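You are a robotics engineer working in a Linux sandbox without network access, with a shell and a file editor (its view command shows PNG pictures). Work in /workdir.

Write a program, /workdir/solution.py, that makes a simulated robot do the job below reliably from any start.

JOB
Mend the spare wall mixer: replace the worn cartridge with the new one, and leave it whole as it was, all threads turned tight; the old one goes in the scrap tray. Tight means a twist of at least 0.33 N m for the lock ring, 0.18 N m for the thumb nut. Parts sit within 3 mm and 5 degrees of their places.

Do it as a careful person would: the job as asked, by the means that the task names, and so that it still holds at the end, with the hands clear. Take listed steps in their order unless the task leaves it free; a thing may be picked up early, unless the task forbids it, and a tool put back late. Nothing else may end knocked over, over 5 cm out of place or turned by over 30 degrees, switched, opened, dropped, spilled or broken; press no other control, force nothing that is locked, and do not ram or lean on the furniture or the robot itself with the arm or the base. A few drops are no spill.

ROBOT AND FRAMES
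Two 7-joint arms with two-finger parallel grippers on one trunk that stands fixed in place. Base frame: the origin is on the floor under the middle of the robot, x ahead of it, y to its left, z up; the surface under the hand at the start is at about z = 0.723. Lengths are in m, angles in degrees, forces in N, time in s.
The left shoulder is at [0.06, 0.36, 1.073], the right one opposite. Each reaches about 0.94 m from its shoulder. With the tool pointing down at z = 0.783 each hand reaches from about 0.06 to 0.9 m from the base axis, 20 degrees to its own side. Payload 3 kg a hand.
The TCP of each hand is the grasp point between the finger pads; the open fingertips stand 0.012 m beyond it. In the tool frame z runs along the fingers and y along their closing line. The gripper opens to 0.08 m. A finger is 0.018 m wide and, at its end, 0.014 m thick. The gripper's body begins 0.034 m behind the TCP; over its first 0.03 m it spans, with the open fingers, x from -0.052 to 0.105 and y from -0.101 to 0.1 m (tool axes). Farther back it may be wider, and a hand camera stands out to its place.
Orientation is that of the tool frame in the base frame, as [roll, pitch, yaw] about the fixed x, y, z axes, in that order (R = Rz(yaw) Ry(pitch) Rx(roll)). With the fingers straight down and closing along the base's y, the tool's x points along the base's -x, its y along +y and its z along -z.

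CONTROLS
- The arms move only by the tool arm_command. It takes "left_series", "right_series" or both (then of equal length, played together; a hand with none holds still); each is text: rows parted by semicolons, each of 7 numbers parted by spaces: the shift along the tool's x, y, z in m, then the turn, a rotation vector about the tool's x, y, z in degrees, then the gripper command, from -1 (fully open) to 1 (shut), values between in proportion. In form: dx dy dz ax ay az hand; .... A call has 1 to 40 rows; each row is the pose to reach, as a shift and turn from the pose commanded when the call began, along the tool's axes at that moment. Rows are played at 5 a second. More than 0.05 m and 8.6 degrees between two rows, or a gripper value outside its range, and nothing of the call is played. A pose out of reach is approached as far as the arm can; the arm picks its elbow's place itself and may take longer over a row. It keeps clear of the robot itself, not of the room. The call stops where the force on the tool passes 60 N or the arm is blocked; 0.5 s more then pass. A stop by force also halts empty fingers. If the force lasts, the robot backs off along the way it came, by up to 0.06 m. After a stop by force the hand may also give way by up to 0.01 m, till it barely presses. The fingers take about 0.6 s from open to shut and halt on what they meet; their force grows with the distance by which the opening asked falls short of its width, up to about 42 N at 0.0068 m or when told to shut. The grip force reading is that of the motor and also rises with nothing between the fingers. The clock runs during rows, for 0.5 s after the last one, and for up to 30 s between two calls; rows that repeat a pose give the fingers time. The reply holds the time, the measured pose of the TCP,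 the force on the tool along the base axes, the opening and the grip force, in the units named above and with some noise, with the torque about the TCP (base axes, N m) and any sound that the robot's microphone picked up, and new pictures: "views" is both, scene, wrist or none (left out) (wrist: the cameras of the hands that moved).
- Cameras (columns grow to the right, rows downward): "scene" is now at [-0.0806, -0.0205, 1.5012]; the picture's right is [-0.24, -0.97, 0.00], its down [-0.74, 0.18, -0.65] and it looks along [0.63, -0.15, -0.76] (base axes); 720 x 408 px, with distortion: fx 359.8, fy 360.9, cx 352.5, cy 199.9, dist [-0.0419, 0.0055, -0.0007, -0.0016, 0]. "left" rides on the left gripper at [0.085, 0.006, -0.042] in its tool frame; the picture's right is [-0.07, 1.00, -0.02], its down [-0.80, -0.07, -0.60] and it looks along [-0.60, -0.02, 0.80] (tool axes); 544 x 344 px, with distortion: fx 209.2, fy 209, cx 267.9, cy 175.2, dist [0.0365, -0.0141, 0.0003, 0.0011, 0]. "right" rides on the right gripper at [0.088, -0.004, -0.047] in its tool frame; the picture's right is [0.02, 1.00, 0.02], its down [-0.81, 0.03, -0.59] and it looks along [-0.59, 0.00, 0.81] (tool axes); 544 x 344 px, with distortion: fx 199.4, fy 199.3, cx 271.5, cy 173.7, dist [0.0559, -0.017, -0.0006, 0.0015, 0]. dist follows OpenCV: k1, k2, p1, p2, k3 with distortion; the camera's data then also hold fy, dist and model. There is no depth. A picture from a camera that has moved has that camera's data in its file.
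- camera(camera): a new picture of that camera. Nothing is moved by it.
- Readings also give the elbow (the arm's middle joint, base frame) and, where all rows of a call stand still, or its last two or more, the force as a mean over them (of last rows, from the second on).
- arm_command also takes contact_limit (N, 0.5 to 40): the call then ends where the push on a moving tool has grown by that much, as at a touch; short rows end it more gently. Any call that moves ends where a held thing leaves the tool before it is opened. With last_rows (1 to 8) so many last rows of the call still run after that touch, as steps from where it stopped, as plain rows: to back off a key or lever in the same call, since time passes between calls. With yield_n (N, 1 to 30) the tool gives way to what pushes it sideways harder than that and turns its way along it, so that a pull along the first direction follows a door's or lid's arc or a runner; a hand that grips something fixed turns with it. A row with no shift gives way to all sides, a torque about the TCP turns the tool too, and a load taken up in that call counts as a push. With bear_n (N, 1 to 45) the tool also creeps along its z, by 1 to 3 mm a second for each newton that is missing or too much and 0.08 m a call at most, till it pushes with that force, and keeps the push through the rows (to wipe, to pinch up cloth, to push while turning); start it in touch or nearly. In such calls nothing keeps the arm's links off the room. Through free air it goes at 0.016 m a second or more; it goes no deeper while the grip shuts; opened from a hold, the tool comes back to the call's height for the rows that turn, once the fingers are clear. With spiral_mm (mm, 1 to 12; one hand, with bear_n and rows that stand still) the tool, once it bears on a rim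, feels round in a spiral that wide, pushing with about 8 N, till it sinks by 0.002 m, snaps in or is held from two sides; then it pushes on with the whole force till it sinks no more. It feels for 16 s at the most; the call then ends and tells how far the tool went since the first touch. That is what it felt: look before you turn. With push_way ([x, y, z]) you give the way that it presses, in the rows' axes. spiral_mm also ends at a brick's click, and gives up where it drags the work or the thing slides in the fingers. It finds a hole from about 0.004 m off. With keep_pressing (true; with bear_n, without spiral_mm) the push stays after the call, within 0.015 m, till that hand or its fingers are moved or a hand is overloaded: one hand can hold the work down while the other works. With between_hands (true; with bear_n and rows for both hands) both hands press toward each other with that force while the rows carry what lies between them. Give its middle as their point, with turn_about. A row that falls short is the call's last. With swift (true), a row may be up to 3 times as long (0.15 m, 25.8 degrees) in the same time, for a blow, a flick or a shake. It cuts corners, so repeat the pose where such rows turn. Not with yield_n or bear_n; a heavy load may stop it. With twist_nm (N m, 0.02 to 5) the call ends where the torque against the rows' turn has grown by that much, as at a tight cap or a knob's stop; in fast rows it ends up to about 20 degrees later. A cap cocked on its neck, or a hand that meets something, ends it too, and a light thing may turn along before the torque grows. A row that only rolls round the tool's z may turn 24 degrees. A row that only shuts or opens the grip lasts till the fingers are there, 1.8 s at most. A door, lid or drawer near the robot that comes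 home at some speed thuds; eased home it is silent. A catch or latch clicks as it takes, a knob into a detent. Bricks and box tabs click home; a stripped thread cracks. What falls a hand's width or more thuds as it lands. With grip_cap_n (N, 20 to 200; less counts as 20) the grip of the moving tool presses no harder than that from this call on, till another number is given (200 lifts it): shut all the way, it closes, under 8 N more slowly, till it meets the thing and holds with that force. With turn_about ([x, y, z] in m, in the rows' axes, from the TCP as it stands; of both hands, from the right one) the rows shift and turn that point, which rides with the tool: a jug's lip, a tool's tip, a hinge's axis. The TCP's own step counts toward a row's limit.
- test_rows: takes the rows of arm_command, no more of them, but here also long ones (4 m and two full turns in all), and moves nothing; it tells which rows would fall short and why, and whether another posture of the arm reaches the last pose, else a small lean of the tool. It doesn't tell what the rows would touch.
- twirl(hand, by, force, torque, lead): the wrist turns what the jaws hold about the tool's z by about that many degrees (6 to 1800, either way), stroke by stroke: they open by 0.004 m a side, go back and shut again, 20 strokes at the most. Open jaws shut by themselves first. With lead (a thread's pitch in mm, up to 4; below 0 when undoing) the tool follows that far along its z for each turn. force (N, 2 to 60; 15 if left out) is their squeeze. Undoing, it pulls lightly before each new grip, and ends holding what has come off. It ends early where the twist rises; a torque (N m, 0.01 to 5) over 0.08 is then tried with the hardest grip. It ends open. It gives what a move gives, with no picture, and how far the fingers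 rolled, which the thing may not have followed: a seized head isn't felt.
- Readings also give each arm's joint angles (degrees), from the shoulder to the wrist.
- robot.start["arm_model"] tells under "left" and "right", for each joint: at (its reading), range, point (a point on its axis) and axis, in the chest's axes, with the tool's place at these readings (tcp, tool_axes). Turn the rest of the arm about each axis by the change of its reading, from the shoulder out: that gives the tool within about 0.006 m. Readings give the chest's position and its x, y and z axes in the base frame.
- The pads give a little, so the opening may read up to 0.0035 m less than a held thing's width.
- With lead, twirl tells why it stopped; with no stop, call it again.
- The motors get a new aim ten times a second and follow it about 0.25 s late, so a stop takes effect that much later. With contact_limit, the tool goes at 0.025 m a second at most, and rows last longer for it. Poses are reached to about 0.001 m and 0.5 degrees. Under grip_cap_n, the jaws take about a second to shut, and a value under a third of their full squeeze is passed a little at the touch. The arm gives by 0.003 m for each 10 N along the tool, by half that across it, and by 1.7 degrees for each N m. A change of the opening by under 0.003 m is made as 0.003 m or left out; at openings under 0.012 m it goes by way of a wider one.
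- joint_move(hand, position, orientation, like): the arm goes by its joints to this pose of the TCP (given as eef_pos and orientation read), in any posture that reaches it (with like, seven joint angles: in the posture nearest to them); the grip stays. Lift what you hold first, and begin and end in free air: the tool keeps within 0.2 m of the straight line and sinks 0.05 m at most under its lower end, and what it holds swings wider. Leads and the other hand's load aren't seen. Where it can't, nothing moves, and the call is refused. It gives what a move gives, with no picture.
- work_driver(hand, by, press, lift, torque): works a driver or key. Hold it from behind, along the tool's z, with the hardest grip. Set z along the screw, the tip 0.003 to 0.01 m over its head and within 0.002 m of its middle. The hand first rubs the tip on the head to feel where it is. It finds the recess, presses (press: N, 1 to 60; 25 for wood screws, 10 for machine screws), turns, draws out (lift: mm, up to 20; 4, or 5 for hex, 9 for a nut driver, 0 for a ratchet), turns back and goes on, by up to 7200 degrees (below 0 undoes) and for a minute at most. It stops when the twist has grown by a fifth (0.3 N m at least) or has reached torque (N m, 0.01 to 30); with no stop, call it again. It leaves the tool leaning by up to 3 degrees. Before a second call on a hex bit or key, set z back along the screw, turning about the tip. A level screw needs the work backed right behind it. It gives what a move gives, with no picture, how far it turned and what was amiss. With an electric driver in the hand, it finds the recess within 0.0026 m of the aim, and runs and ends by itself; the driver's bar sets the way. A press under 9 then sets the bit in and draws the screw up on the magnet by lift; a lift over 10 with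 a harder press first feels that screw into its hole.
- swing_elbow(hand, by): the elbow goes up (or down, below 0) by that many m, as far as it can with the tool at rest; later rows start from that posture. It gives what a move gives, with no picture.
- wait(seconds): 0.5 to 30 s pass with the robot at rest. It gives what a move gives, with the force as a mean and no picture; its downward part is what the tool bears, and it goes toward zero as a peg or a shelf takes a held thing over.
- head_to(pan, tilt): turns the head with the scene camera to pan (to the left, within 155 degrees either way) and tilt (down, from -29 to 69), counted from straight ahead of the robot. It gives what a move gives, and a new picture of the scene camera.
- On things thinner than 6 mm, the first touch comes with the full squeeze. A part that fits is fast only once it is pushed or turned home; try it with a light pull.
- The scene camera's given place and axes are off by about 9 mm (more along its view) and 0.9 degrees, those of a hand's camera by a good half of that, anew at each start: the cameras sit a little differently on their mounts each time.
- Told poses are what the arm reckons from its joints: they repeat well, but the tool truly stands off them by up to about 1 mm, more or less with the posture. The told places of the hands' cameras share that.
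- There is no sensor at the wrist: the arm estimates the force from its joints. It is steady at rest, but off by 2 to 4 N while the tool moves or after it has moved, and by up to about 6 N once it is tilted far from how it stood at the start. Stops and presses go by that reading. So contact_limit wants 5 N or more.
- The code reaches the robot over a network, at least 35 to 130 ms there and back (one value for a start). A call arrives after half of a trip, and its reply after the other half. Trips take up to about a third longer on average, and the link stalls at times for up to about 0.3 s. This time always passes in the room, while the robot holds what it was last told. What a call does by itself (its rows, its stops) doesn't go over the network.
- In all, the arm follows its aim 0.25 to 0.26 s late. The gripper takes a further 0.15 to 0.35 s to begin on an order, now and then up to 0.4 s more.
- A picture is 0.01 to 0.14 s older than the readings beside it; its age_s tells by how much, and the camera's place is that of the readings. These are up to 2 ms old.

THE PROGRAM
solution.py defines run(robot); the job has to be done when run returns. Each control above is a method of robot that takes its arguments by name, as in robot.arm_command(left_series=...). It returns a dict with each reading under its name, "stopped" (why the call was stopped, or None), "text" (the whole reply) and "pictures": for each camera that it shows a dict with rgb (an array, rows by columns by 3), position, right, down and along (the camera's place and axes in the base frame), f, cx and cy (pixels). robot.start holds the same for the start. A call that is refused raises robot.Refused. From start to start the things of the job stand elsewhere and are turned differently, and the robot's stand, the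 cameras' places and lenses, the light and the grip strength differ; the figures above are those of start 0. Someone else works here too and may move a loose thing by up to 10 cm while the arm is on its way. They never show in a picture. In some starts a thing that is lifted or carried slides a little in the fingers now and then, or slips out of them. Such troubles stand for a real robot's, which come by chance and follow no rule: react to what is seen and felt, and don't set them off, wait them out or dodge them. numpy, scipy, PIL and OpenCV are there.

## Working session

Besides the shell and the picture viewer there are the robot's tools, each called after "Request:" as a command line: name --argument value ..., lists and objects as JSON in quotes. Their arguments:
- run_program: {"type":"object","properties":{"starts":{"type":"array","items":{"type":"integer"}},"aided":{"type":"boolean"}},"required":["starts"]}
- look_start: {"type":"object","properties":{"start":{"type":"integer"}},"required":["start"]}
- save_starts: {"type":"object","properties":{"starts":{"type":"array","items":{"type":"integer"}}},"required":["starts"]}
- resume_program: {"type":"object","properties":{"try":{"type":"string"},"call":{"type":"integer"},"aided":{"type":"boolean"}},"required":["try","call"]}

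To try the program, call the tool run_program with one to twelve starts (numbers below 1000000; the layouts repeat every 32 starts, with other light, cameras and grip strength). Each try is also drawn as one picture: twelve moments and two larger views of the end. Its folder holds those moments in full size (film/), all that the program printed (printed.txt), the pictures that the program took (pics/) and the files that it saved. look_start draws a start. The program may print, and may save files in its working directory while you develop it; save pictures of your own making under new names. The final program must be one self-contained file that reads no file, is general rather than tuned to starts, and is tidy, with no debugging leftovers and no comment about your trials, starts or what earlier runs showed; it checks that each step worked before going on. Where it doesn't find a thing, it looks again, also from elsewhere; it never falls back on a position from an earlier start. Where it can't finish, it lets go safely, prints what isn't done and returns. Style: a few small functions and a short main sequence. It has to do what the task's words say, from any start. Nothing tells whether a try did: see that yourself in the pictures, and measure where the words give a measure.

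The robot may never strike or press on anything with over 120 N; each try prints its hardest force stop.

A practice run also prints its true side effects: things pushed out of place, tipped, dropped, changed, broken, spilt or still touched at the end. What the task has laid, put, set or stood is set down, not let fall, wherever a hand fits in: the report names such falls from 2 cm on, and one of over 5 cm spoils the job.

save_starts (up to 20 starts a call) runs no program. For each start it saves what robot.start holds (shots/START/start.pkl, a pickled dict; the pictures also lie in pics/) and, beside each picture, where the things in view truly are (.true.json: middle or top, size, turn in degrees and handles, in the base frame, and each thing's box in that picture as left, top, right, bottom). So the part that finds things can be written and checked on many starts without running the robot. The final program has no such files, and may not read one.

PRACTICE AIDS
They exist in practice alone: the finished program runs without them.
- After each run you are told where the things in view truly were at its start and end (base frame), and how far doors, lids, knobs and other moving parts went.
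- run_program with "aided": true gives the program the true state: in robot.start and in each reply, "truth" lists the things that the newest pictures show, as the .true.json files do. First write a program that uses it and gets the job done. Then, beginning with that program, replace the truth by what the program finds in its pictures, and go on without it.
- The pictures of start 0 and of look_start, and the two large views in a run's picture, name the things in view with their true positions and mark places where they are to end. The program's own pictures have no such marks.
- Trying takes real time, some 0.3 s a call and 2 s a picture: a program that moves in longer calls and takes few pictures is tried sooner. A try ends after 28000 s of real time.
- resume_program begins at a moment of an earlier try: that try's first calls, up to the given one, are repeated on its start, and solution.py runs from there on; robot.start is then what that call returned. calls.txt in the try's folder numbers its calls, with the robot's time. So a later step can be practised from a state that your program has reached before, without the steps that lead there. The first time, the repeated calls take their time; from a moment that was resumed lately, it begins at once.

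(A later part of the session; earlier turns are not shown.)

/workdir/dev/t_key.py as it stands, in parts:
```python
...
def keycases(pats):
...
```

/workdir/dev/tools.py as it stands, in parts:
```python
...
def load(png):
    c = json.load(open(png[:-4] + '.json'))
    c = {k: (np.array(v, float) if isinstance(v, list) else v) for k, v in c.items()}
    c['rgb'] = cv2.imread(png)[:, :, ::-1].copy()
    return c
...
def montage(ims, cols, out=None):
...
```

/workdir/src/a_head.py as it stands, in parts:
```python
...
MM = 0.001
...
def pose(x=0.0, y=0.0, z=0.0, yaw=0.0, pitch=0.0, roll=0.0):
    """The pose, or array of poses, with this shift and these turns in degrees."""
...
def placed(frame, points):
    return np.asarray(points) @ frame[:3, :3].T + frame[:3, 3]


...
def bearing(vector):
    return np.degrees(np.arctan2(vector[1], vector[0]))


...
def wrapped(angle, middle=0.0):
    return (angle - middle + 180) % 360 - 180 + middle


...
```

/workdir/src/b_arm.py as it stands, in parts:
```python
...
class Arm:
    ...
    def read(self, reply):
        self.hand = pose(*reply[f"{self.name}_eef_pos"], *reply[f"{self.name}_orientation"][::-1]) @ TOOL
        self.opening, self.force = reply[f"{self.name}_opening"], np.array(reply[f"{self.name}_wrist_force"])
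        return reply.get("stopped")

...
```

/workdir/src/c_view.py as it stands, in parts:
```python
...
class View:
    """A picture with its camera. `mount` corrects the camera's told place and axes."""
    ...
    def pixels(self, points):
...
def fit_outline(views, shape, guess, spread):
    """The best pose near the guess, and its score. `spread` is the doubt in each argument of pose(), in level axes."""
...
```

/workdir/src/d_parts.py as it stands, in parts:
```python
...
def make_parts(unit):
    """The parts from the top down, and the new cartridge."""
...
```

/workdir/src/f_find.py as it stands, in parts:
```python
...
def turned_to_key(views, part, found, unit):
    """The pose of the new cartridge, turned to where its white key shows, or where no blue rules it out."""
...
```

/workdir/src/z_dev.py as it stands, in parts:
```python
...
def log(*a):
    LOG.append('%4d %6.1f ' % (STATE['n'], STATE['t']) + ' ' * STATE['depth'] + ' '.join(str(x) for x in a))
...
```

```bash
cd /workdir && cat src/f_find.py
```

```text
# ---------------------------------------------------------------- finding things

MOUNT, PLACE, EVERYTHING = slice(0, 6), slice(6, 9), slice(0, 11)  # the unknowns of fit_mixer
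ROUGH_TABLE = 0.723
GOOD_MATCH = 0.27


def spot_board(views):
    """The mixer's rough pose from the border of its wooden board, or None."""
    step = 5 * MM
    grid = level_grid([0.6, 0, ROUGH_TABLE + 15 * MM], 0.7, step)
    seen = np.array([view.sample(COLOURS["wood"](view), grid) for view in views])
    wood = np.nansum(seen, 0) / np.maximum(np.isfinite(seen).sum(0), 1)
    best, found = 0.3, None
    for yaw in range(-60, 61, 3):
        local = abs(placed(pose(yaw=-yaw), level_grid(0, 0.18, step)))
        outside = np.maximum(local[..., 0] - 0.06, local[..., 1] - 0.136)
        inner, outer = (-0.025 < outside) & (outside < 0), (0.005 < outside) & (outside < 0.03)
        score = cv2.filter2D(wood, -1, inner / inner.sum() - outer / outer.sum(), borderType=cv2.BORDER_CONSTANT)
        if score.max() > best:
            best, found = score.max(), pose(*grid.reshape(-1, 3)[score.argmax(), :2], ROUGH_TABLE, yaw)
    return found


def find_mark(view, point, red, reach):
    """The pixel of a small round spot near this point that is redder, or else bluer, than its ground."""
    grid = level_grid(point, reach + 8 * MM, 0.5 * MM)
    patch = view.sample(view.red if red else view.blue - view.red, grid)
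    if np.isnan(patch).any():
        return None
    disc = cv2.getStructuringElement(cv2.MORPH_ELLIPSE, (25, 25))
    spots = cv2.morphologyEx(cv2.GaussianBlur(patch, (0, 0), 1).astype(np.float32), cv2.MORPH_TOPHAT, disc)
    peak = (cv2.GaussianBlur(spots, (0, 0), 3) * (norm(grid - point, axis=2) < reach)).argmax()
    labels = ndimage.label(spots > 0.4 * spots.flat[peak])[0]
    blob = labels == labels.flat[peak]
    if spots.flat[peak] < 0.2 or blob.sum() < 30:
        return None
    narrow, wide = 4 * np.sqrt(np.linalg.eigvalsh(np.cov(grid[blob][:, :2].T)))
    if wide > min(12 * MM, 1.5 * narrow):
        return None
    return view.pixels(np.average(grid[blob], 0, np.minimum(spots[blob] / spots.flat[peak] - 0.4, 0.3)))


def fit_mixer(bench, views, unknowns):
    """Fits the camera's mount and the mixer's place, turn and size to the marks. Tells whether they agree."""
    mount = np.zeros(6) if bench.arm.mount is None else bench.arm.mount
    values = np.r_[mount, numbers(bench.mixer)[:4], bench.unit / MM]

    def marks(trial):
        values[unknowns] = trial
        for view in views:
            view.remount(values[MOUNT])
        return placed(pose(*values[6:10]), MARKS * values[10] * MM)

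    def misses(trial):
        points = marks(trial)
        return np.concatenate([view.pixels(points[k]) - pixel for view, k, pixel in seen] + [20 * values[MOUNT]])

    for reach, loss in [(16 * MM, "soft_l1"), (5 * MM, "cauchy"), (4 * MM, "cauchy")][unknowns == PLACE:]:
        seen = [(view, k, pixel) for k, point in enumerate(marks(values[unknowns])) for view in views
                if (pixel := find_mark(view, point, k == 0, reach)) is not None]
        fit = least_squares(misses, values[unknowns].copy(), loss=loss, f_scale=0.5, x_scale="jac")
        agreeing = (norm(misses(fit.x)[:-6].reshape(-1, 2), axis=1) < 1).sum()
    if agreeing < 2 * len(views) + 1:
        return False
    bench.arm.mount, bench.mixer, bench.unit = values[MOUNT], pose(*values[6:10]), values[10] * MM
    return True


def survey_mixer(bench):
    """Shifted views give the mixer's size, turned and leaning ones the camera's mount."""
    middle = raised(bench.mixer, 0.05)
    heading = bench.arm.heading(middle) - bearing(middle[:, 0])
    turns = [pose(pitch=-40), pose(roll=-35), pose(roll=35),
             *pose(yaw=heading + np.array([90, 70, 0, -70, -90]), pitch=[0, -30, 0, -30, 0])]
    stands = [pose(z=0.25), pose(y=0.09, z=0.17), pose(y=-0.09, z=0.17), pose(x=-0.15, z=0.1),
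              *(turn @ pose(z=0.15) for turn in turns)]
    if not fit_mixer(bench, [bench.look_from(middle @ stand) for stand in stands], EVERYTHING):
        raise Trouble("the marks on the mixer do not show")


def find_mixer(bench):
    """Finds the mixer, first in the opening pictures and else by turning the head."""
    def pictures():
        yield bench.robot.start["pictures"]
        for arm in bench.arms:
            arm.move(arm.home)
        for pan, tilt in itertools.product((0, 25, -25), (48, 60)):
            yield bench.robot.head_to(pan=pan, tilt=tilt)["pictures"]

    for shown in pictures():
        bench.mixer = spot_board([View(picture) for picture in shown.values()])
        if bench.mixer is not None:
            bench.arms.sort(key=lambda arm: norm(bench.mixer[:3, 3] - arm.shoulder))
            bench.arm, idle = bench.arms
            idle.move(idle.home)
            try:
                return survey_mixer(bench)
            except Trouble as trouble:
                print(f"Looking again: {trouble}.")
    raise Trouble("the mixer is nowhere to be seen")


def spot_tray(bench, view):
    """The pose of the red tray if the picture shows all of it, or None."""
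    grid = level_grid([*view.eye[:2], bench.mixer[2, 3] + 26 * MM], 0.4, 2 * MM)
    red = view.sample(COLOURS["red"](view), grid)
    labels = ndimage.label(ndimage.binary_opening(red > 0.5))[0]
    if not labels.any():
        return None
    blob = labels == np.bincount(labels[labels > 0]).argmax()
    centre, sides, yaw = cv2.minAreaRect(grid[blob][:, :2].astype(np.float32))
    if min(sides) < 0.075 or max(sides) > 0.17 or np.isnan(red[ndimage.binary_dilation(blob)]).sum() > 20:
        return None
    yaw += 90 * (sides[0] > sides[1])
    return pose(*centre, bench.mixer[2, 3], wrapped(2 * yaw) / 2)


def find_tray(bench):
    first = placed(bench.mixer, [0, -0.15, 0]) if bench.tray is None else bench.tray[:3, 3]
    for view in bench.look_about(first):
        if (tray := spot_tray(bench, view)) is not None:
            bench.tray = tray
            return
    raise Trouble("the scrap tray is nowhere to be seen")


def colour_share(views, part, points):
    """How much of the part's colour shows around these points, where the table is not bare."""
    masks = [(COLOURS[part.colour](view) & view.busy).astype(np.float32) for view in views]
    return np.mean([view.sample(cv2.GaussianBlur(mask, (0, 0), 3), points, 0) for view, mask in zip(views, masks)], 0)


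def likely_poses(views, part, spots, rests):
    """Of these resting poses on these spots, the two that match the pictures best, with their scores."""
    spots = spots[colour_share(views, part, spots + placed(rests[0], part.shape.middle)) > 0.3]
    if not len(spots):
        return
    batches = np.array_split(pose(*spots.T), len(spots) * len(rests) // 2000 + 1)
    scores = np.concatenate([outline_score(views, part.shape, (some[:, None] @ rests).reshape(-1, 4, 4), 2)
                             for some in batches]).reshape(len(spots), -1)
    for _ in range(2):
        spot, rest = np.unravel_index(scores.argmax(), scores.shape)
        if scores[spot, rest] > 0.7 * GOOD_MATCH:
            yield pose(*spots[spot]) @ rests[rest], scores[spot, rest]
        scores[norm(spots - spots[spot], axis=1) < 20 * MM] = 0


def turned_to_key(views, part, found, unit):
    """The pose of the new cartridge, turned to where its white key shows, or where no blue rules it out."""
    poses = found @ pose(yaw=np.arange(0, 360, 3))
    scores = outline_score(views, part.shape, poses, 1)
    keys = (poses @ [-14.5 * unit, 0, 17.5 * unit, 1])[:, :3]
    for view in views:
        facing = ((view.eye - keys) * -poses[:, :3, 0]).sum(1) / norm((view.eye - keys)[:, :2], axis=1)
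        scores += (facing > 0.55) * (0.3 - view.sample(COLOURS["blue"](view), keys, 0.3))
    guess = poses[ndimage.gaussian_filter1d(scores, 1.5, mode="wrap").argmax()]
    return fit_outline(views, part.shape, guess, [MM, MM, 0, 3, 0, 0])[0]


def matches(bench, views, part, centre, faces):
    """The fitted poses, with scores, of the part near the centre: on the mixer, and on so many of its faces."""
    if apart(pose(*centre), bench.mixer) < 40 * MM:
        spots = raised(bench.seat(part), np.arange(0, entry(bench, part), MM))[:, :3, 3]
        for guess, _ in likely_poses(views, part, spots, pose(yaw=bearing(bench.mixer[:, 0])) @ part.rests[0]):
            yield fit_outline(views, part.shape, guess, [MM, MM, MM, 3 * part.keyed, 1, 1])
    spots = bench.floor(level_grid(centre, 20 * MM, 2.5 * MM).reshape(-1, 3))
    for rests in part.rests[:faces]:
        for guess, _ in likely_poses(views, part, spots, rests):
            yield fit_outline(views, part.shape, guess, [MM, MM, 0, 3 * (len(rests) > 1), 0, 0])


def measure(bench, part, guess, fallen=False):
    """Looks closely for the part near the guessed pose. Tells whether it is there."""
    centre = np.r_[placed(guess, part.shape.middle)[:2], placed(guess, part.shape.points)[:, 2].max()]
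    views = bench.look_around(centre)
    found, score = max(matches(bench, views, part, centre, None if fallen else 1),
                       key=lambda match: match[1], default=(guess, 0))
    if fallen:
        leaning, better = fit_outline(views, part.shape, found, [2 * MM, 2 * MM, 2 * MM, 5, 8, 8 * (found[2, 2] > 0.5)])
        if better > 1.25 * score:
            found, score = leaning, better / 1.25
    if score < GOOD_MATCH:
        return False
    part.pose = found
    if part.colour == "blue" and part.upright and norm((found - bench.seat(part))[:3, 3]) > 4 * MM:
        part.pose = turned_to_key(views, part, found, bench.unit)
    return True


def locate(bench, part):
    """Finds the part: where it was left, or else anywhere on the table."""
    if part.pose is not None:
        if measure(bench, part, part.pose, not part.upright):
            return
        part.trace, part.pose = part.middle, None
    elif apart(pose(*part.trace), bench.mixer) < 0.06 and measure(bench, part, bench.seat(part)):
        return
    for view in bench.look_about(part.trace):
        spots = bench.floor(level_grid(view.eye + 0.25 * view.axes[2], 0.26, 4 * MM).reshape(-1, 3))
        guesses = [guess for rests in part.rests for guess in likely_poses([view], part, spots, rests)]
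        if any(measure(bench, part, guess, True) for guess, _ in sorted(guesses, key=lambda guess: -guess[1])[:3]):
            return
    raise Trouble(f"the {part.name} is nowhere to be seen")
```

```bash
cd /workdir && cat src/g_handle.py src/h_steps.py
```

```text
# ---------------------------------------------------------------- handling parts

PLAY = 20 * MM  # how much wider than a part the jaws open


def workable(bench, arm, hand, width, room):
    """Whether the arm gets to this pose, touching nothing and keeping off the leaflet behind the work."""
    if not arm.reaches(hand):
        return False
    bulk = placed(hand, arm.bulk(min(width + PLAY, WIDE)))
    return room(bulk) > 2 * MM and bench.behind(bulk).max() < max(0, bench.behind(hand[:3, 3]) + 0.072)


def upright_grips(bench, part, fitting):
    """Hand poses around a standing part, each with the part's width and a drawback."""
    for rank, (height, width, turn) in enumerate(part.holds[:1] if fitting else part.holds):
        if bench.on_mixer(part):
            height = max(height, bench.palm_on_stud - part.pose[2, 3])
        for yaw in range(0, 1 if fitting and part.keyed else 360, turn):
            for lean in [0] if fitting or len(part.holds) == 1 else range(-30, 31, 10):
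                yield part.pose @ pose(z=height + abs(lean) * 0.1 * MM, yaw=yaw, pitch=lean), width, 60 * rank


def fallen_grips(part):
    """Hand poses across the waist of a part that lies on another face, each with its width and a drawback."""
    waist = placed(part.pose, [0, 0, 0.47 * part.shape.points[:, 2].max()])
    waist[2] = max(waist[2], placed(part.pose, part.shape.points)[:, 2].min() + TIPS + 7 * MM)
    on_end = abs(part.pose[2, 0]) < 0.7
    for turn in range(0, 360, 30 if on_end and not part.keyed else 180):
        level = pose(*waist, bearing(part.pose[:, 0 if on_end else 2]) + turn)
        width = np.ptp(placed(inv(level) @ part.pose, part.shape.hulls[0].points)[:, 1])
        for hand in level @ pose(pitch=np.arange(-30, 51, 5)):
            if placed(inv(hand) @ part.pose, part.shape.points)[:, 2].max() < PALM - MM:
                yield hand, width, 0


def choose_grip(bench, part, goals, fitting=False):
    """The easiest (arm, hand pose, width) to take the part with and hold it at one of the goals, or None."""
    room = bench.headroom([other for other in bench.parts if other is part or bench.on_mixer(other)])
    if part.upright:  # the jaws will set it straight
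        axis = bench.mixer[:2, 3] if bench.on_mixer(part) else part.middle[:2]
        part.pose = pose(*axis, part.pose[2, 3], bearing((part.pose if part.keyed else bench.mixer)[:, 0]))
    grips = [(awkwardness(bench, hand) + drawback + 150 * bench.arms.index(arm), arm, hand, width)
             for hand, width, drawback in (upright_grips(bench, part, fitting) if part.upright else fallen_grips(part))
             for arm in (bench.arms[:1] if fitting else bench.arms)]
    for _, arm, hand, width in sorted(grips, key=lambda grip: grip[0]):
        ends = goals @ inv(part.pose) @ hand
        if workable(bench, arm, hand, width, room) and any(workable(bench, arm, end, width, room) for end in ends):
            return arm, hand, width
    return None


def awkwardness(bench, hand):
    return 4 * tilt_of(hand) + abs(bearing((inv(bench.mixer) @ hand)[:, 0]))


def easiest_goal(bench, goals):
    """The pose among these that the held part is put in most easily, or None."""
    arm, room = bench.arm, bench.headroom([part for part in bench.parts if part is bench.held or bench.on_mixer(part)])
    goals = [goal for goal in goals if workable(bench, arm, raised(goal @ inv(bench.grip), 5 * MM), arm.opening, room)]
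    return min(goals, key=lambda goal: awkwardness(bench, goal @ inv(bench.grip)), default=None)


def turned_round(frame, keyed=False):
    return frame @ pose(yaw=np.arange(0, 360, 360 if keyed else 15))


def free_places(bench, part, arms, wanted=0.07):
    """Some places on the table before the mixer that these arms reach: near ones with the wanted room first."""
    solid = cKDTree(bench.obstacles([part])[:, :2])
    places = []
    for x, y in itertools.product(np.arange(-0.24, 0.01, 0.02), np.arange(-0.3, 0.31, 0.02)):
        place = bench.mixer @ pose(x, y)
        room = solid.query(placed(place, part.shape.points)[:, :2])[0].min()
        if room > 0.04 and all(0.33 < norm(place[:2, 3] - arm.shoulder[:2]) < 0.72 for arm in arms):
            places.append((-min(room, wanted), np.hypot(x, y - 0.05), place))
    return [place for *_, place in sorted(places, key=lambda entry: entry[:2])[:40:10]]


def entry(bench, part):
    """How far above its seat the part meets the mixer."""
    return (COLLAR_TOP if len(part.holds) > 1 else STUD_TOP) * bench.unit - part.seat


def grasp(bench, part, arm, hand, width):
    bench.change_to(arm)
    above = raised(hand, placed(part.pose, part.shape.points)[:, 2].max() + TIPS + 20 * MM - hand[2, 3])
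    bench.travel(above)
    arm.settle(above, MM)
    if not bench.on_mixer(part):
        if fit_outline([arm.look()], part.shape, part.pose, [MM, MM, 0, 0, 0, 0])[1] < 0.8 * GOOD_MATCH:
            raise Trouble(f"the {part.name} has moved")
    arm.jaws(width + PLAY)
    arm.press(arm.hand[2, 3] - hand[2, 3], 10, 4 * MM)
    short = arm.hand[2, 3] - hand[2, 3]
    if short > 5 * MM:
        raise Trouble(f"the fingers met something beside the {part.name}")
    arm.settle(raised(hand, max(0, short)), 0.3 * MM)
    arm.jaws(0)
    if abs(arm.opening - width) > 4 * MM:
        raise Trouble(f"the jaws did not close on the {part.name}")


def unscrew(arm, part):
    """Turns the gripped part until a light pull lifts it."""
    start = arm.hand
    for turn in (360, 720, 360, 360, 360, 360):
        if not arm.press(-6 * MM, 10):
            return
        arm.move(start)
        arm.twirl(by=-turn, torque=0.9)
        arm.settle(start, 0.5 * MM)
        arm.jaws(0)
    raise Trouble(f"the {part.name} does not come off its thread")


def pick_up(bench, part, arm, hand, width):
    grasp(bench, part, arm, hand, width)
    hand, seated = arm.hand, bench.on_mixer(part)
    if seated and part.thread:
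        unscrew(arm, part)
        part.pose[2, 3] = max(part.pose[2, 3], bench.seat(part)[2, 3] + part.proud)
    bench.held, bench.grip = part, inv(hand) @ part.pose
    if seated and arm.press(height_over_seat(bench) - entry(bench, part) - 5 * MM, 40, 4 * MM):
        raise Trouble(f"the {part.name} did not come away")


def height_over_seat(bench):
    return (bench.arm.hand @ bench.grip - bench.seat(bench.held))[2, 3]


def let_go(bench):
    """Opens the jaws where they are and draws the hand up, making sure that nothing comes along."""
    arm, part = bench.arm, bench.held
    if part:
        bench.held, part.pose = None, arm.hand @ bench.grip
        if not arm.holding or tilt_of(part.pose) > 5:
            part.trace, part.pose = part.middle, None
    start, gap = arm.hand, arm.opening + PLAY / 2
    for _ in range(3):
        arm.jaws(gap)
        arm.press(arm.hand[2, 3] - start[2, 3] + 2 * MM, 6)  # strips off a light part that clings to a pad
        arm.jaws(gap + PLAY / 2)
        arm.move(raised(arm.hand, 70 * MM), 15 * MM)
        arm.jaws(0)
        if arm.opening < 3 * MM:
            break
    arm.jaws(WIDE)


def set_down(bench, goal):
    arm, into_tray = bench.arm, bench.over_tray(goal[:3, 3])
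    bench.carry(raised(goal, 40 * MM if into_tray else CLEARANCE))
    bottom = (goal @ inv(bench.grip))[2, 3]
    arm.press(arm.hand[2, 3] - bottom + 5 * MM, 6)
    if arm.hand[2, 3] - bottom > CLEARANCE or apart(arm.hand @ bench.grip, goal) > CLEARANCE:
        raise Trouble(f"the {bench.held.name} does not get to its place")
    let_go(bench)


def shift(bench, part, goals):
    """Moves the part into one of these poses. Tells whether there was a way to."""
    if plan := choose_grip(bench, part, goals):
        pick_up(bench, part, *plan)
        if (goal := easiest_goal(bench, goals)) is None:
            raise Trouble(f"the {part.name} cannot be put down in this grip")
        set_down(bench, goal)
    return bool(plan)


def as_it_lies(part):
    return pose() if part.upright else part.shape.resting(part.pose)


def park(bench, part, arms):
    """Moves the part to a free place on the table, if possible with its key or blade toward the robot."""
    for keyed, place in itertools.product((part.keyed and part.upright, False), free_places(bench, part, arms)):
        if shift(bench, part, turned_round(place, keyed) @ as_it_lies(part)):
            return
    raise Trouble(f"there is no way to take the {part.name} and put it down")


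def tip_over(bench, part):
    """Turns a fallen part on to its next face, or else moves it to where there is room for that."""
    level = pose(yaw=bearing(part.pose[:, 0]) + 90 if part.name == "lever" else bearing(part.pose[:, 1]) - 90)
    tips = [(55, 0.04), (55, 0.05)] if part.name == "lever" else [(angle, 0) for angle in (80, 75, 70, 65)]
    places = free_places(bench, part, bench.arms[:1], 0.13)[:2]
    for (angle, height), place in itertools.product([*tips, (0, 0)], places):
        tipped = min(level @ pose(pitch=[angle, -angle]) @ inv(level) @ part.pose, key=tilt_of)
        if shift(bench, part, turned_round(raised(place, height)) @ part.shape.resting(tipped)):
            return
    park(bench, part, bench.arms)


def free_hand(bench):
    """After a mishap: a part that is still held and not on the mixer goes on the table."""
    arm, part = bench.arm, bench.held
    if part and arm.holding:
        part.pose = arm.hand @ bench.grip
        if not bench.on_mixer(part) or height_over_seat(bench) > entry(bench, part) - 5 * MM:
            goals = [goal for place in free_places(bench, part, [arm]) for goal in turned_round(place)]
            if (goal := easiest_goal(bench, goals @ as_it_lies(part))) is None:
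                raise Trouble(f"there is no room to put the {part.name} down")
            return set_down(bench, goal)
    let_go(bench)


# ---------------------------------------------------------------- the job

def take_off(bench, part):
    locate(bench, part)
    if bench.on_mixer(part):
        park(bench, part, bench.arms[:1])


def scrap(bench, part):
    for _ in range(4):
        find_tray(bench)
        locate(bench, part)
        if bench.over_tray(part.middle):
            return
        if not shift(bench, part, turned_round(raised(bench.tray, TRAY_FLOOR)) @ as_it_lies(part)):
            park(bench, part, bench.arms)
    raise Trouble(f"the {part.name} is not in the scrap tray")


def fetch(bench, part):
    """Takes the part in a grip for fitting, by way of the table if there is no such grip yet."""
    for _ in range(10):
        locate(bench, part)
        if not part.upright:
            tip_over(bench, part)
        elif plan := choose_grip(bench, part, turned_round(bench.seat(part), part.keyed), fitting=True):
            return pick_up(bench, part, *plan)
        else:
            park(bench, part, bench.arms)
    raise Trouble(f"no grip on the {part.name} serves")


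def line_up(bench, part):
    """Brings the held part over the mixer, and looks where the two are by now. Gives the hand's pose at the seat."""
    arm, over = bench.arm, entry(bench, part) + CLEARANCE
    turn = pose() if part.keyed else pose(yaw=bearing(bench.grip[:, 0]))
    bench.carry(raised(bench.seat(part) @ turn, over))
    view, believed = arm.look(), arm.hand @ bench.grip
    fit_mixer(bench, [view], PLACE)
    found, score = fit_outline([view], part.shape, believed, [MM, MM, 3 * MM, 2 * part.keyed, 2, 0])
    if score > GOOD_MATCH:
        slide = numbers(inv(believed) @ found)
        bench.grip = bench.grip @ pose(z=slide[2], yaw=slide[3] * (part.name == "lever"))
    return bench.seat(part) @ turn @ inv(bench.grip)


def insert(bench, part):
    """Lowers the held part on its seat, or on the start of its thread or push fit."""
    arm = bench.arm
    arm.settle(raised(line_up(bench, part), entry(bench, part) + 7 * MM), 0.2 * MM)
    for _ in range(4):
        arm.press(height_over_seat(bench) + 5 * MM, 7)
        if height_over_seat(bench) < part.proud + 5 * MM:
            return
        arm.play([arm.hand] * 3, bear_n=8, spiral_mm=3)
    raise Trouble(f"the {part.name} does not go down")


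def tighten(bench, part):
    """Screws the part down in short bouts, so that the fingers stay deep and the palm clear of the stud."""
    arm, (pitch, torque) = bench.arm, part.thread
    arm.jaws(arm.opening + PLAY / 2)
    bench.held, part.pose = None, bench.seat(part)
    deepest = part.pose[2, 3] + part.holds[0][0]
    arm.press(arm.hand[2, 3] - deepest, 6)
    if deepest < bench.palm_on_stud:
        arm.push(5)
    start = pose(*bench.mixer[:2, 3], arm.hand[2, 3] + 1.8 * MM, bearing(arm.hand[:, 0]))
    for bout in range(12):
        arm.settle(start, 0.4 * MM)
        if stopped := arm.twirl(by=240, lead=pitch, torque=torque):
            if "rose to the torque" in stopped and bout >= 2:
                return
            break
    raise Trouble(f"the {part.name} does not run down its thread and turn tight")


def check_seat(bench, part):
    if not measure(bench, part, bench.seat(part)):
        raise Trouble(f"the {part.name} is not on the mixer")
    offset = inv(bench.seat(part)) @ part.pose
    if norm(offset[:2, 3]) > 3 * MM or not -5 * MM < offset[2, 3] < 3 * MM or tilt_of(offset) > 7:
        raise Trouble(f"the {part.name} does not sit right")


def fit(bench, part):
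    fetch(bench, part)
    insert(bench, part)
    if part.thread:
        tighten(bench, part)
    elif part.proud:
        bench.arm.push(48)
    let_go(bench)
    check_seat(bench, part)


def persist(step, bench, *things):
    """Does a step, and after a mishap frees the hand and begins it anew."""
    for attempt in range(7):
        try:
            if attempt:
                free_hand(bench)
            return step(bench, *things)
        except Trouble as trouble:
            last = trouble
            print(f"Setback: {trouble}.")
            if "nowhere" in str(trouble): break
    raise last


def run(robot):
    bench = Bench(robot)
    try:
        find_mixer(bench)
        *covers, worn, new = bench.parts = make_parts(bench.unit)
        for part in [*covers, worn]:
            part.pose = bench.seat(part)
        new.trace = placed(bench.mixer, [0, -0.1, 0])
        find_tray(bench)
        locate(bench, new)
        for part in covers:
            persist(take_off, bench, part)
        persist(scrap, bench, worn)
        for part in [new, *reversed(covers)]:
            persist(fit, bench, part)
    except Trouble as trouble:
        print(f"Not done: {trouble}.")
    bench.travel(bench.arm.home)
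```

```bash
cd /workdir && cat src/z_dev.py; cat dev/t_key.py; cat dev/off.py; cat dev/ev; cat dev/lg; cat dev/mkx.py; cat dev/x_drop.py; cat dev/ed.py; ls runs; nproc
```

```text
# ======== DEV ONLY ========
import pickle, time, traceback, warnings
warnings.simplefilter('ignore')
np.set_printoptions(precision=1, suppress=True, linewidth=220)
LOG, IMS, TRUE, STATE = [], [], {}, {'n': 0, 't': 0, 'bench': None, 'depth': 0}
NAMES = {'lever': 'mixer lever'}
def log(*a):
    LOG.append('%4d %6.1f ' % (STATE['n'], STATE['t']) + ' ' * STATE['depth'] + ' '.join(str(x) for x in a))
def rel(T):
    b = STATE['bench']; v = numbers(inv(b.mixer) @ T); v[:3] *= 1000
    return v
class Spy:
    def __init__(s, robot):
        s.robot, s.start, s.calls = robot, robot.start, []
        s.note(robot.start)
    def note(s, r):
        for t in r.get('truth') or []:
            o, b = TRUE.get(t['name']), STATE['bench']
            held = bool(b and b.held and b.held.name in t['name'])
            if o and 'centre' in t and not held and not o['held'] and norm(np.subtract(o['centre'], t['centre'])) > 0.014:
                log('** MOVED', t['name'], 'since', o['n'], o['centre'], o['yaw'], '->', t['centre'], t['yaw'], t['tilt'], 'hand', b.arm.hand[:3, 3] * 1000)
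            inhand = None
            if held and 'centre' in t and b.arm.name + '_eef_pos' in r:
                H = pose(*r[b.arm.name + '_eef_pos'], *r[b.arm.name + '_orientation'][::-1]) @ TOOL
                inhand = np.r_[placed(inv(H), t['centre']) * 1000, wrapped(t['yaw'] - bearing(H[:, 0])), t['tilt']]
                if o and o.get('inhand') is not None and b.arm.gap == 0:
                    d = inhand - o['inhand']; d[3] = wrapped(d[3])
                    if norm(d[:3]) > 1.8 or abs(d[3:]).max() > 2.5: log('** SLID', t['name'], d, 'open %.1f' % (1000 * r[b.arm.name + '_opening']))
            TRUE[t['name']] = dict(t, n=STATE['n'], held=held, inhand=inhand)
    def __getattr__(s, name):
        def f(**kw):
            r = getattr(s.robot, name)(**kw)
            STATE['n'] += 1; STATE['t'] = r.get('time', STATE['t']); s.note(r)
            b = STATE['bench']
            s.calls.append((STATE['n'], name, kw, {k: v for k, v in r.items() if k != 'pictures'}, b and dict(mixer=b.mixer, unit=b.unit, mount=b.arm.mount, hand=b.arm.hand, opening=b.arm.opening, held=b.held and b.held.name, grip=b.grip, tray=b.tray, poses={p.name: p.pose for p in b.parts})))
            for p in (r.get('pictures') or {}).values(): p['n'] = STATE['n']
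            opts = {k: v for k, v in kw.items() if 'series' not in k and k != 'camera'}
            if name not in ('camera', 'head_to', 'test_rows') and (r.get('stopped') or opts):
                h = kw.get('hand') or ('left' if 'left_series' in kw else 'right')
                z = (r[h + '_eef_pos'][2] - b.mixer[2, 3]) * 1000 if b.mixer is not None else 0
                log('.', name, opts, 'z %.1f open %.1f' % (z, 1000 * r[h + '_opening']), 'F', r[h + '_wrist_force'], r.get('fingers rolled', ''), (r.get('stopped') or '').replace('the force on the tool changed by as much as was asked; the commanded pose now lies on the row\'s line, as far along as the tool got', 'TOUCH')[:260])
            if 'heard' in r['text']: log('** ', [l for l in r['text'].split('\n') if 'heard' in l])
            return r
        return f
def draw(v, sh, T, size=260, text=''):
    eye = placed(inv(T), v.eye); m = sh.outline(eye) & ~sh.hides(sh.points, eye)
    uv = v.pixels(placed(T, sh.points[m])); d = v.pixels(placed(T, sh.points[m] + sh.spans[m] * .15)) - uv
    h, w = v.rgb.shape[:2]; q = np.clip(uv, 0, [w, h]); c = (q.max(0) + q.min(0)) / 2
    z = min(6, size / ((q.max(0) - q.min(0)).max() + 24))
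    A = np.array([[-z, 0, size / 2 + z * c[0]], [0, -z, size / 2 + z * c[1]]])
    rgb = v.rgb.copy(); rgb[~v.free] *= [1, .8, .8]
    im = cv2.warpAffine(rgb, A, (size, size), flags=cv2.INTER_CUBIC).clip(0, 255); im = (255 * (im / 255) ** .65).astype(np.uint8)
    for a, b in zip((uv - d) @ A[:, :2].T + A[:, 2], (uv + d) @ A[:, :2].T + A[:, 2]):
        if abs(a).max() < 5000: cv2.line(im, tuple((a * 16).astype(int).tolist()), tuple((b * 16).astype(int).tolist()), (0, 255, 0), 1, cv2.LINE_AA, 4)
    cv2.putText(im, text, (3, 13), 0, .45, (255, 255, 0), 1)
    return im
def true_of(part):
    t = TRUE.get(NAMES.get(part.name, part.name)); b = STATE['bench']
    if not t: return ''
    c = placed(inv(b.mixer), [*t['centre'][:2], t['foot_top_z'][0]]) * 1000
    return 'TRUE@%d %s yaw %.0f tilt %s' % (t['n'], c, wrapped(t['yaw'] + 90 - bearing(b.mixer[:, 0])), t['tilt'])
def wrap(name, after=None, before=None):
    f = globals()[name]
    def g(*a, **k):
        if before: log(name, before(*a, **k)); STATE['depth'] += 1
        t = time.process_time()
        try: r = f(*a, **k)
        except Trouble as e:
            log('!!', name, e); raise
        finally:
            if before: STATE['depth'] -= 1
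        if after: log(name, '->', after(r, *a, **k), '(%.0fs)' % (time.process_time() - t) if time.process_time() - t > 3 else '')
        return r
    globals()[name] = g
def _fit(r, views, shape, guess, spread, *a, **k):
    part = [p for p in STATE['bench'].parts if p.shape is shape][0]
    try: IMS.append(draw(views[-1], shape, r[0], text='%d %s %.2f' % (views[-1].picture.get('n', 0), part.name, r[1])))
    except Exception: pass
    return '%s x%d %.2f at %s tilt %.0f %s' % (part.name, len(views), r[1], rel(r[0]), tilt_of(r[0]), true_of(part))
wrap('fit_outline', _fit)
wrap('fit_mixer', lambda r, b, v, u: '%s %s s %.3f mount %s' % (r, np.round(numbers(b.mixer)[:4] * [1000, 1000, 1000, 1], 2).tolist(), b.unit * 1000, None if b.arm.mount is None else b.arm.mount * 1000))
wrap('spot_tray', lambda r, b, v: '%s true %s' % (None if r is None else numbers(r)[:4] * [1000, 1000, 1000, 1], [TRUE.get('scrap tray', {}).get(k) for k in ('centre', 'yaw')]))
wrap('choose_grip', lambda r, *a, **k: r and '%s %s w %.1f' % (r[0].name, rel(r[1]), r[2] * 1000))
wrap("measure", lambda r, b, p, *a: r and 'MEASURED %s %s tilt %.0f %s' % (p.name, rel(p.pose), tilt_of(p.pose), true_of(p)))
wrap('grasp', lambda r, b, *a: 'opening %.1f' % (b.arm.opening * 1000))
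for _n in ('take_off', 'scrap', 'fit', 'park', 'insert', 'locate', 'tip_over'): wrap(_n, before=lambda b, p, *a, **k: p.name)
wrap('set_down', before=lambda b, g: rel(g))
_push = Arm.push
def _lpush(self, force):
    n = len(self.robot.calls); _push(self, force)
    log('push', ' | '.join('%.1f %.0f,%.0f,%.0f' % (1000 * (c[3][self.name + '_eef_pos'][2] - STATE['bench'].mixer[2, 3]), *c[3][self.name + '_wrist_force']) for c in self.robot.calls[n:]))
Arm.push = _lpush
_init = Bench.__init__
def _binit(self, robot):
    _init(self, robot); STATE['bench'] = self
Bench.__init__ = _binit
_run = run
def run(robot):
    spy = Spy(robot); spy.Refused = robot.Refused; t = time.process_time()
    try: _run(spy)
    except Exception: log(traceback.format_exc()); print(traceback.format_exc()[-100:])
    try:
        spy.head_to(pan=5, tilt=52)
        for p in STATE['bench'].parts: log('END', p.name, 'seat %.1f' % (p.seat * 1000), true_of(p))
    except Exception: log(traceback.format_exc())
    print('calls', STATE['n'], 'time', STATE['t'], 'cpu %.0f' % (time.process_time() - t))
    open('log.txt', 'w').write('\n'.join(LOG) + '\n')
    pickle.dump(spy.calls, open('calls.pkl', 'wb'))
    for k in range(0, len(IMS), 35):
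        ims = IMS[k:k + 35]; ims += [np.zeros_like(ims[0])] * (-len(ims) % 7)
        cv2.imwrite('fits%d.jpg' % (k // 35), np.vstack([np.hstack(ims[j:j + 7]) for j in range(0, len(ims), 7)])[..., ::-1])
exec(open('/workdir/dev/off.py').read())
import re,warnings; warnings.simplefilter('ignore')
def keycases(pats):
    for pat in pats:
      for R in runs(pat):
        seen=set()
        for l in open(R.dir+'/log.txt'):
            m=re.search(r'^ *(\d+).*fit_outline -> new cartridge x3',l)
            if m and m[1] not in seen:
                seen.add(m[1]); n=int(m[1]); B=R.bench(n); t=R.truth(n).get('new cartridge')
                if not t or t['n']!=n or t['tilt']>5 or t['foot_top_z'][0]-B.mixer[2,3]>0.03: continue
                views=[R.view(k) for k in [k for k in sorted(R.pics) if k<=n][-3:]]
                T=pose(*t['centre'][:2],t['foot_top_z'][0],t['yaw']+90)@pose(x=0.0019)
                yield R,n,B,views,T
if __name__=='__main__':
    ims=[]
    for R,n,B,views,T in keycases(['024_start22','025*']):
        if (R.name[:3],n) in (('024',259),('024',300),('025',92),('025',7)):
            for v in views:
                c=v.pixels(placed(T,[0,0,0.025])); A=np.array([[-3.2,0,110+3.2*c[0]],[0,-3.2,110+3.2*c[1]]])
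                im=(255*(cv2.warpAffine(v.rgb,A,(220,220),flags=cv2.INTER_CUBIC).clip(0,255)/255)**.7).astype(np.uint8)
                k=v.pixels(placed(T,np.array([-14.5,0,17.5])*B.unit))@A[:,:2].T+A[:,2]; cv2.circle(im,tuple(map(int,k)),18,(255,255,0),1)
                cv2.putText(im,'%s %d'%(R.name[:3],n),(3,13),0,.45,(255,255,0),1); ims.append(im)
    montage(ims,6,'/workdir/dev/m1.png')
import glob,pickle,time,sys
from tools import load,montage,picmap
exec(''.join(open(f).read() for f in sorted(glob.glob('/workdir/src/[a-h]_*.py'))))
_src=open('/workdir/src/z_dev.py').read(); exec(_src[_src.index('def draw'):_src.index('def true_of')])
np.set_printoptions(precision=2,suppress=True,linewidth=200)
class FakeRobot:
    start=pickle.load(open('/workdir/shots/0/start.pkl','rb'))
class Run:
    def __init__(s,name):
        s.dir=glob.glob('/workdir/runs/'+name)[0]; s.name=s.dir.split('/')[-1]
        s.calls={c[0]:c for c in pickle.load(open(s.dir+'/calls.pkl','rb'))}; s.pics=picmap(s.dir)
    def view(s,n,mount='logged'):
        c=s.calls[n]; b=c[4]; cam=c[2].get('camera','scene')
        if cam=='scene': return View(load(s.pics[n]))
        arm=Arm(FakeRobot,cam)
        v=View(dict(load(s.pics[n]),n=n),b['mount'] if isinstance(mount,str) else mount,[placed(b['hand'],f) for f in arm.fingers(b['opening'])]); v.hand=b['hand']
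        return v
    def bench(s,n):
        c=s.calls[n]; b=c[4]; B=Bench(FakeRobot); B.mixer,B.unit,B.tray,B.grip=b['mixer'],b['unit'],b['tray'],b['grip']
        B.arm=B.arms[c[2].get('camera')=='right' or 'right_series' in c[2]]; B.arm.mount=b['mount']; B.arm.hand=b['hand']; B.arm.opening=b['opening']
        B.parts=make_parts(B.unit)
        for p in B.parts:
            p.pose=b['poses'].get(p.name)
            if p.name==b['held']: B.held=p
        B.arms.sort(key=lambda arm: norm(B.mixer[:3,3]-arm.shoulder))
        return B
    def truth(s,n=10**9):
        T={}
        for k,c in s.calls.items():
            if k<=n:
                for t in c[3].get('truth') or []: T[t['name'].replace('mixer ','')]=dict(t,n=k)
        return T
def runs(pat): return [Run(d.split('/')[-1]) for d in sorted(glob.glob('/workdir/runs/'+pat))]
#!/bin/bash
# ev RUNPREFIX : events
for d in /workdir/runs/$1*; do r=$(basename $d); echo "== $r"; W=${W:-150} /workdir/dev/lg $r | grep -E "${2:-\*\*|!! (take_off|scrap|fit) |Error}" ; done
#!/bin/bash
# lg RUN from to
awk -v a=${2:-0} -v b=${3:-99999} '($1+0>=a && $1+0<=b) || $1+0==0' /workdir/runs/$1/log.txt | grep -v "measure -> True\| locate " | sed -e 's/  */ /g; s/\[ /[/g; s/fit_outline -> /FIT /; s/arm_command //; s/stopped in row [0-9]* ([a-z]* hand): //; s/.hand.: .[a-z]*., //; s/.contact_limit.: //; s/the commanded pose is now the measured one//' | cut -c1-${W:-200}
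# mkx.py RUN N bodyfile -> src/x1.py : bench state as it was after call N
import pickle,sys,numpy as np
run,n=sys.argv[1],int(sys.argv[2])
C={c[0]:c for c in pickle.load(open(f'/workdir/runs/{run}/calls.pkl','rb'))}
def armof(c): return c[2].get('hand') or c[2].get('camera') or ('left' if 'left_series' in c[2] else 'right' if 'right_series' in c[2] else None)
b=C[n+1][4]; mounts={}
for k in sorted(C):
    if armof(C[k]) and C[k][4]['mount'] is not None: mounts[armof(C[k])]=C[k][4]['mount'].tolist()
L=lambda a: None if a is None else a.tolist()
open('/workdir/src/x1.py','w').write(f'''
def make_bench(robot):
    A = lambda a: None if a is None else np.array(a)
    bench = Bench(robot); bench.mixer, bench.unit, bench.tray, bench.grip = A({L(b['mixer'])}), {float(b['unit'])}, A({L(b['tray'])}), A({L(b['grip'])})
    bench.arms.sort(key=lambda arm: norm(bench.mixer[:3, 3] - arm.shoulder))
    for arm in bench.arms:
        arm.mount = A({mounts}.get(arm.name)); arm.gap = arm.opening
        if arm.name == {armof(C[n+1])!r}: bench.arm = arm
    bench.parts = make_parts(bench.unit)
    for p in bench.parts:
        p.pose = A({ {k:L(v) for k,v in b['poses'].items()} }[p.name]); p.trace = placed(bench.mixer, [-0.1, 0, 0])
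        if p.name == {b['held']!r}: bench.held, bench.arm.gap, bench.arm.holding = p, 0, bench.arm.opening
    return bench
'''+open(sys.argv[3]).read())
def upset(bench, part, turn):
    locate(bench, part)
    place = free_places(bench, part, bench.arms[:1], 0.1)[0]
    pick_up(bench, part, *choose_grip(bench, part, turned_round(place)))
    arm = bench.arm
    bench.carry(raised(place, 0.06))
    arm.move(raised(arm.hand, 0.05) @ turn)
    arm.jaws(arm.opening + 0.012); bench.robot.wait(seconds=2)
    free_hand(bench)
def right(bench, part):
    for _ in range(7):
        locate(bench, part)
        if part.upright: return
        tip_over(bench, part)
def _run(robot):
    bench = make_bench(robot)
    for k, turn in TESTS:
        part = bench.parts[k]
        try:
            upset(bench, part, turn)
            persist(right, bench, part)
        except Trouble as e: print('FAILED', part.name, e)
def sub(f,a,b,end=None):
    f='/workdir/src/'+f; s=open(f).read()
    if end is None:
        assert a in s,(f,a); s=s.replace(a,b)
    else:
        i=s.index(a); j=s.index(end,i+1) if end else len(s); s=s[:i]+b+s[j:]
    open(f,'w').write(s)
003_start0
004_start0
005_start0
006_start0
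007_start0
008_start0
009_start0
010_start0
011_start1
011_start11
011_start13
011_start15
011_start18
011_start19
011_start23
011_start24
011_start3
011_start30
011_start7
011_start8
012_start0
013_start0
014_start0
014_start1
014_start15
014_start8
015_start1
016_start0
016_start1
016_start15
016_start22
016_start30
016_start8
017_start15
017_start19
017_start22
017_start26
017_start3
017_start8
018_start0
018_start15
018_start22
018_start3
018_start30
018_start8
019_start0
020_start30
021_start15
022_start0
022_start15
022_start22
022_start3
022_start30
022_start8
023_start0
023_start1
023_start13
023_start22
023_start30
023_start8
024_start22
024_start8
025_start8
2
```

View /workdir/start0/pics/000_scene.png

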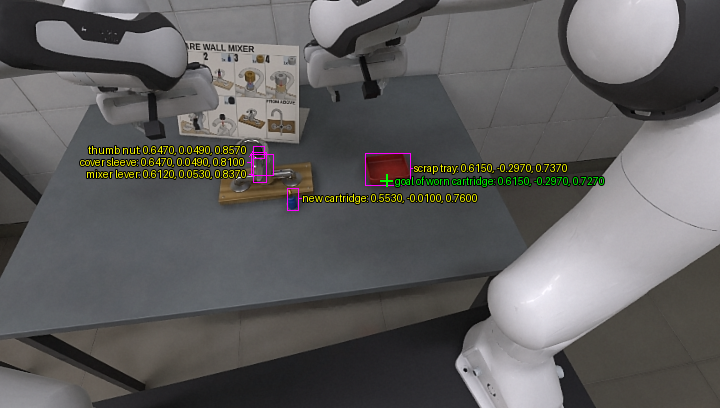

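```bash
cd /workdir/dev && cat > t_key2.py <<'EOF'
from t_key import *
cases=[]
for R,n,B,views,T in keycases(['01[4-8]_*','02*']):
    part=B.parts[-1]
    cases.append((R.name,n,B.unit,[(v.picture,R.calls[v.picture['n']][4]['mount'],v.fingers) for v in views],T))
pickle.dump(cases,open('keycases.pkl','wb'))
print(len(cases))
EOF
time python3 t_key2.py
```

```text
Traceback (most recent call last):
  File "/workdir/dev/t_key2.py", line 3, in <module>
    for R,n,B,views,T in keycases(['01[4-8]_*','02*']):
                         ~~~~~~~~^^^^^^^^^^^^^^^^^^^^^
  File "/workdir/dev/t_key.py", line 5, in keycases
    for R in runs(pat):
             ~~~~^^^^^
  File "<string>", line 33, in runs
  File "<string>", line 11, in __init__
FileNotFoundError: [Errno 2] No such file or directory: '/workdir/runs/015_start1/calls.pkl'

real	0m0.515s
user	0m0.677s
sys	0m0.035s
```

```bash
cd /workdir/dev && sed -i "s/'01\[4-8\]_\*','02\*'/'01[678]_*','02*'/" t_key2.py && sed -i "s#for d in sorted(glob.glob('/workdir/runs/'+pat))\]#for d in sorted(glob.glob('/workdir/runs/'+pat)) if glob.glob(d+'/calls.pkl')]#" off.py && time python3 t_key2.py
cat > t_key3.py <<'EOF'
exec(open('/workdir/dev/off.py').read())
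import warnings; warnings.simplefilter('ignore')
cases=pickle.load(open('keycases.pkl','rb'))
out=[]
for name,n,unit,vs,T in cases:
    views=[View(*v) for v in vs]; part=make_parts(unit)[-1]
    g=pose(*T[:3,3]); found,sc=fit_outline(views,part.shape,g,[MM,MM,0,0,0,0])
    r=turned_to_key(views,part,found,unit)
    face=[wrapped(bearing(v.eye-T[:3,3])-bearing(-T[:,0])) for v in views]
    print(name,n,'%.2f'%sc,'err %.0f'%wrapped(bearing(r[:,0])-bearing(T[:,0])),np.round(face),(found-T)[:2,3]*1000)
    out.append((name,n,unit,vs,T,found))
pickle.dump(out,open('keycases2.pkl','wb'))
EOF
time python3 t_key3.py
```

```text
64
016_start0 32 0.42 err 0 [138. -38.  50.] [-0.11  0.72]
016_start1 50 0.42 err 0 [177.  32. 100.] [ 0.88 -0.23]
016_start15 28 0.44 err -0 [  22. -117.  -41.] [ 0.55 -0.05]
016_start22 52 0.28 err 0 [-108.  106.  175.] [ 0.33 -0.15]
016_start22 214 0.29 err 0 [ 106. -108.  175.] [ 0.22 -0.2 ]
016_start30 29 0.38 err 4 [ -65.  115. -156.] [ 0.87 -0.54]
016_start8 30 0.43 err -1 [ -7. 174.  82.] [-0.15  0.86]
018_start0 41 0.37 err 1 [138. -40.  49.] [0.03 0.64]
018_start15 38 0.39 err -0 [  22. -117.  -42.] [ 0.95 -0.34]
018_start15 193 0.37 err -2 [  23. -117.  -40.] [ 1.2  -0.44]
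018_start22 56 0.26 err -3 [ 107. -111.  174.] [-0.64  0.71]
018_start22 68 0.27 err -89 [ 106. -110.  174.] [-0.42  0.32]
018_start22 77 0.28 err -88 [ 106. -110.  175.] [-0.49  0.35]
018_start22 243 0.27 err -87 [ 106. -109.  175.] [-0.63  0.38]
018_start22 252 0.27 err -1 [ 106. -111.  175.] [-0.3  0.5]
018_start22 280 0.26 err -26 [  94.  -86. -175.] [ 0.15 -0.08]
018_start22 289 0.24 err -22 [  94.  -84. -175.] [ 0.04 -0.12]
018_start22 298 0.25 err -25 [  94.  -85. -175.] [-0.05 -0.05]
018_start22 305 0.25 err -22 [100. -88. 174.] [-0.12 -0.09]
018_start22 314 0.26 err -20 [  96.  -86. -176.] [ 0.08 -0.07]
018_start22 321 0.28 err -25 [ 108.  -99. -176.] [-0.07  0.08]
018_start3 39 0.41 err 2 [ -44.  132. -136.] [ 0.62 -0.36]
018_start3 194 0.39 err 1 [ -46.  134. -137.] [ 0.38 -0.42]
018_start3 219 0.37 err -1 [ -24.  156. -114.] [ 0.59 -0.51]
018_start3 244 0.39 err -3 [ -24.  156. -113.] [ 0.05 -0.84]
018_start3 270 0.38 err -3 [ -24.  157. -114.] [-0.28 -1.11]
018_start3 296 0.36 err -2 [ -26.  156. -114.] [-0.1  -0.69]
018_start3 324 0.40 err -2 [ -24.  155. -114.] [ 0.74 -1.2 ]
018_start3 349 0.38 err -1 [ -23.  155. -114.] [ 0.42 -0.62]
018_start3 375 0.38 err -4 [ -24.  156. -113.] [ 0.08 -0.7 ]
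018_start3 403 0.38 err -2 [ -23.  156. -112.] [ 0.27 -0.84]
018_start3 429 0.36 err -3 [ -25.  156. -115.] [ 0.57 -0.48]
018_start3 455 0.40 err -2 [ -26.  156. -115.] [-0.01 -0.53]
018_start3 481 0.38 err -2 [ -24.  157. -115.] [ 0.49 -0.63]
018_start30 40 0.36 err 90 [ -65.  114. -155.] [ 0.8  -0.57]
018_start8 40 0.46 err -1 [ -7. 173.  83.] [-0.19  0.69]
022_start0 42 0.39 err -4 [139. -40.  49.] [0.31 1.03]
022_start15 38 0.38 err 1 [  23. -118.  -40.] [ 0.75 -0.43]
022_start15 228 0.36 err 0 [  23. -117.  -40.] [ 1.02 -0.6 ]
022_start22 70 0.36 err -85 [ 107. -110.  174.] [-0.01 -0.11]
022_start22 292 0.36 err -85 [ 108. -110.  175.] [ 0.32 -0.19]
022_start22 323 0.30 err 1 [ 149.  -30. -121.] [-0.06  0.93]
022_start22 349 0.31 err -1 [-123.   57.  -34.] [0.35 0.59]
022_start3 39 0.35 err 2 [ -45.  132. -136.] [ 0.73 -0.16]
022_start3 230 0.39 err 3 [ -46.  134. -137.] [ 0.52 -0.29]
022_start3 257 0.35 err 4 [-143.   37.  -53.] [ 0.47 -1.12]
022_start30 40 0.39 err 4 [ -66.  114. -154.] [ 0.84 -0.65]
022_start8 40 0.45 err -0 [ -8. 175.  83.] [0.04 0.81]
022_start8 237 0.45 err -0 [ -6. 174.  83.] [0.15 0.51]
023_start0 41 0.39 err -1 [140. -41.  49.] [0.17 0.81]
023_start1 71 0.33 err 1 [ 33. 175.  99.] [ 0.78 -0.29]
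023_start13 38 0.43 err -87 [-132.   50.  140.] [-0.29 -0.42]
023_start22 69 0.36 err -87 [ 107. -110.  175.] [ 0.05 -0.35]
023_start30 38 0.36 err -0 [ -66.  115. -156.] [ 0.94 -0.66]
023_start8 40 0.46 err -0 [ -5. 173.  83.] [0.04 0.6 ]
024_start22 69 0.36 err -89 [ 107. -110.  175.] [ 0.24 -0.5 ]
024_start22 259 0.37 err -83 [ 107. -110.  176.] [ 0.07 -0.46]
024_start22 272 0.35 err -85 [-109.  107.  175.] [ 0.26 -0.51]
024_start22 300 0.28 err -3 [ 154.  -27. -117.] [0.73 0.18]
024_start22 323 0.30 err -2 [-124.   58.  -33.] [0.8  0.51]
024_start8 40 0.46 err 1 [ -7. 175.  84.] [-0.04  0.63]
024_start8 245 0.43 err 1 [ -5. 174.  83.] [0.04 0.4 ]
025_start8 7 0.44 err 1 [174.  -5.  84.] [-0.06  0.22]
025_start8 92 0.47 err -105 [  96.  -85. -174.] [ 0.87 -0.79]
real	0m8.539s
user	0m8.319s
sys	0m0.275s

real	1m53.567s
user	3m37.590s
sys	0m0.794s
```

```bash
cd /workdir/dev && cat > t_key4.py <<'EOF'
exec(open('/workdir/dev/off.py').read())
import warnings; warnings.simplefilter('ignore')
cases=pickle.load(open('keycases2.pkl','rb'))
ims=[]
def blobs(v,s=2.2):
    L=np.log(v.rgb[...,0]+20)
    xx,xy,yy=(ndimage.gaussian_filter(L,s,order=o) for o in ((0,2),(1,1),(2,0)))
    return np.maximum(0,-(xx+yy)/2-np.hypot((xx-yy)/2,xy))*s*s
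for name,n,unit,vs,T,found in cases:
    if (name,n) not in (('018_start22',280),('018_start30',40),('023_start13',38),('024_start22',259),('025_start8',92)): continue
    views=[View(*v) for v in vs]
    for f in (0,1):
      for v in views:
        c=v.pixels(placed(T,[0,0,0.025])); A=np.array([[-3.2,0,110+3.2*c[0]],[0,-3.2,110+3.2*c[1]]])
        src=v.rgb if not f else np.dstack([blobs(v)*1500]*3).astype(np.float32)
        im=(255*(cv2.warpAffine(src,A,(220,220),flags=cv2.INTER_CUBIC).clip(0,255)/255)**.7).astype(np.uint8)
        k=v.pixels(placed(T,np.array([-14.,0,17.5])*unit))@A[:,:2].T+A[:,2]; cv2.circle(im,tuple(map(int,k)),18,(255,255,0),1)
        cv2.putText(im,'%s %d'%(name,n),(3,13),0,.45,(255,255,0),1); ims.append(im)
montage(ims,6,'/workdir/dev/m1.png')
EOF
python3 t_key4.py
```

```text
(no output)
```

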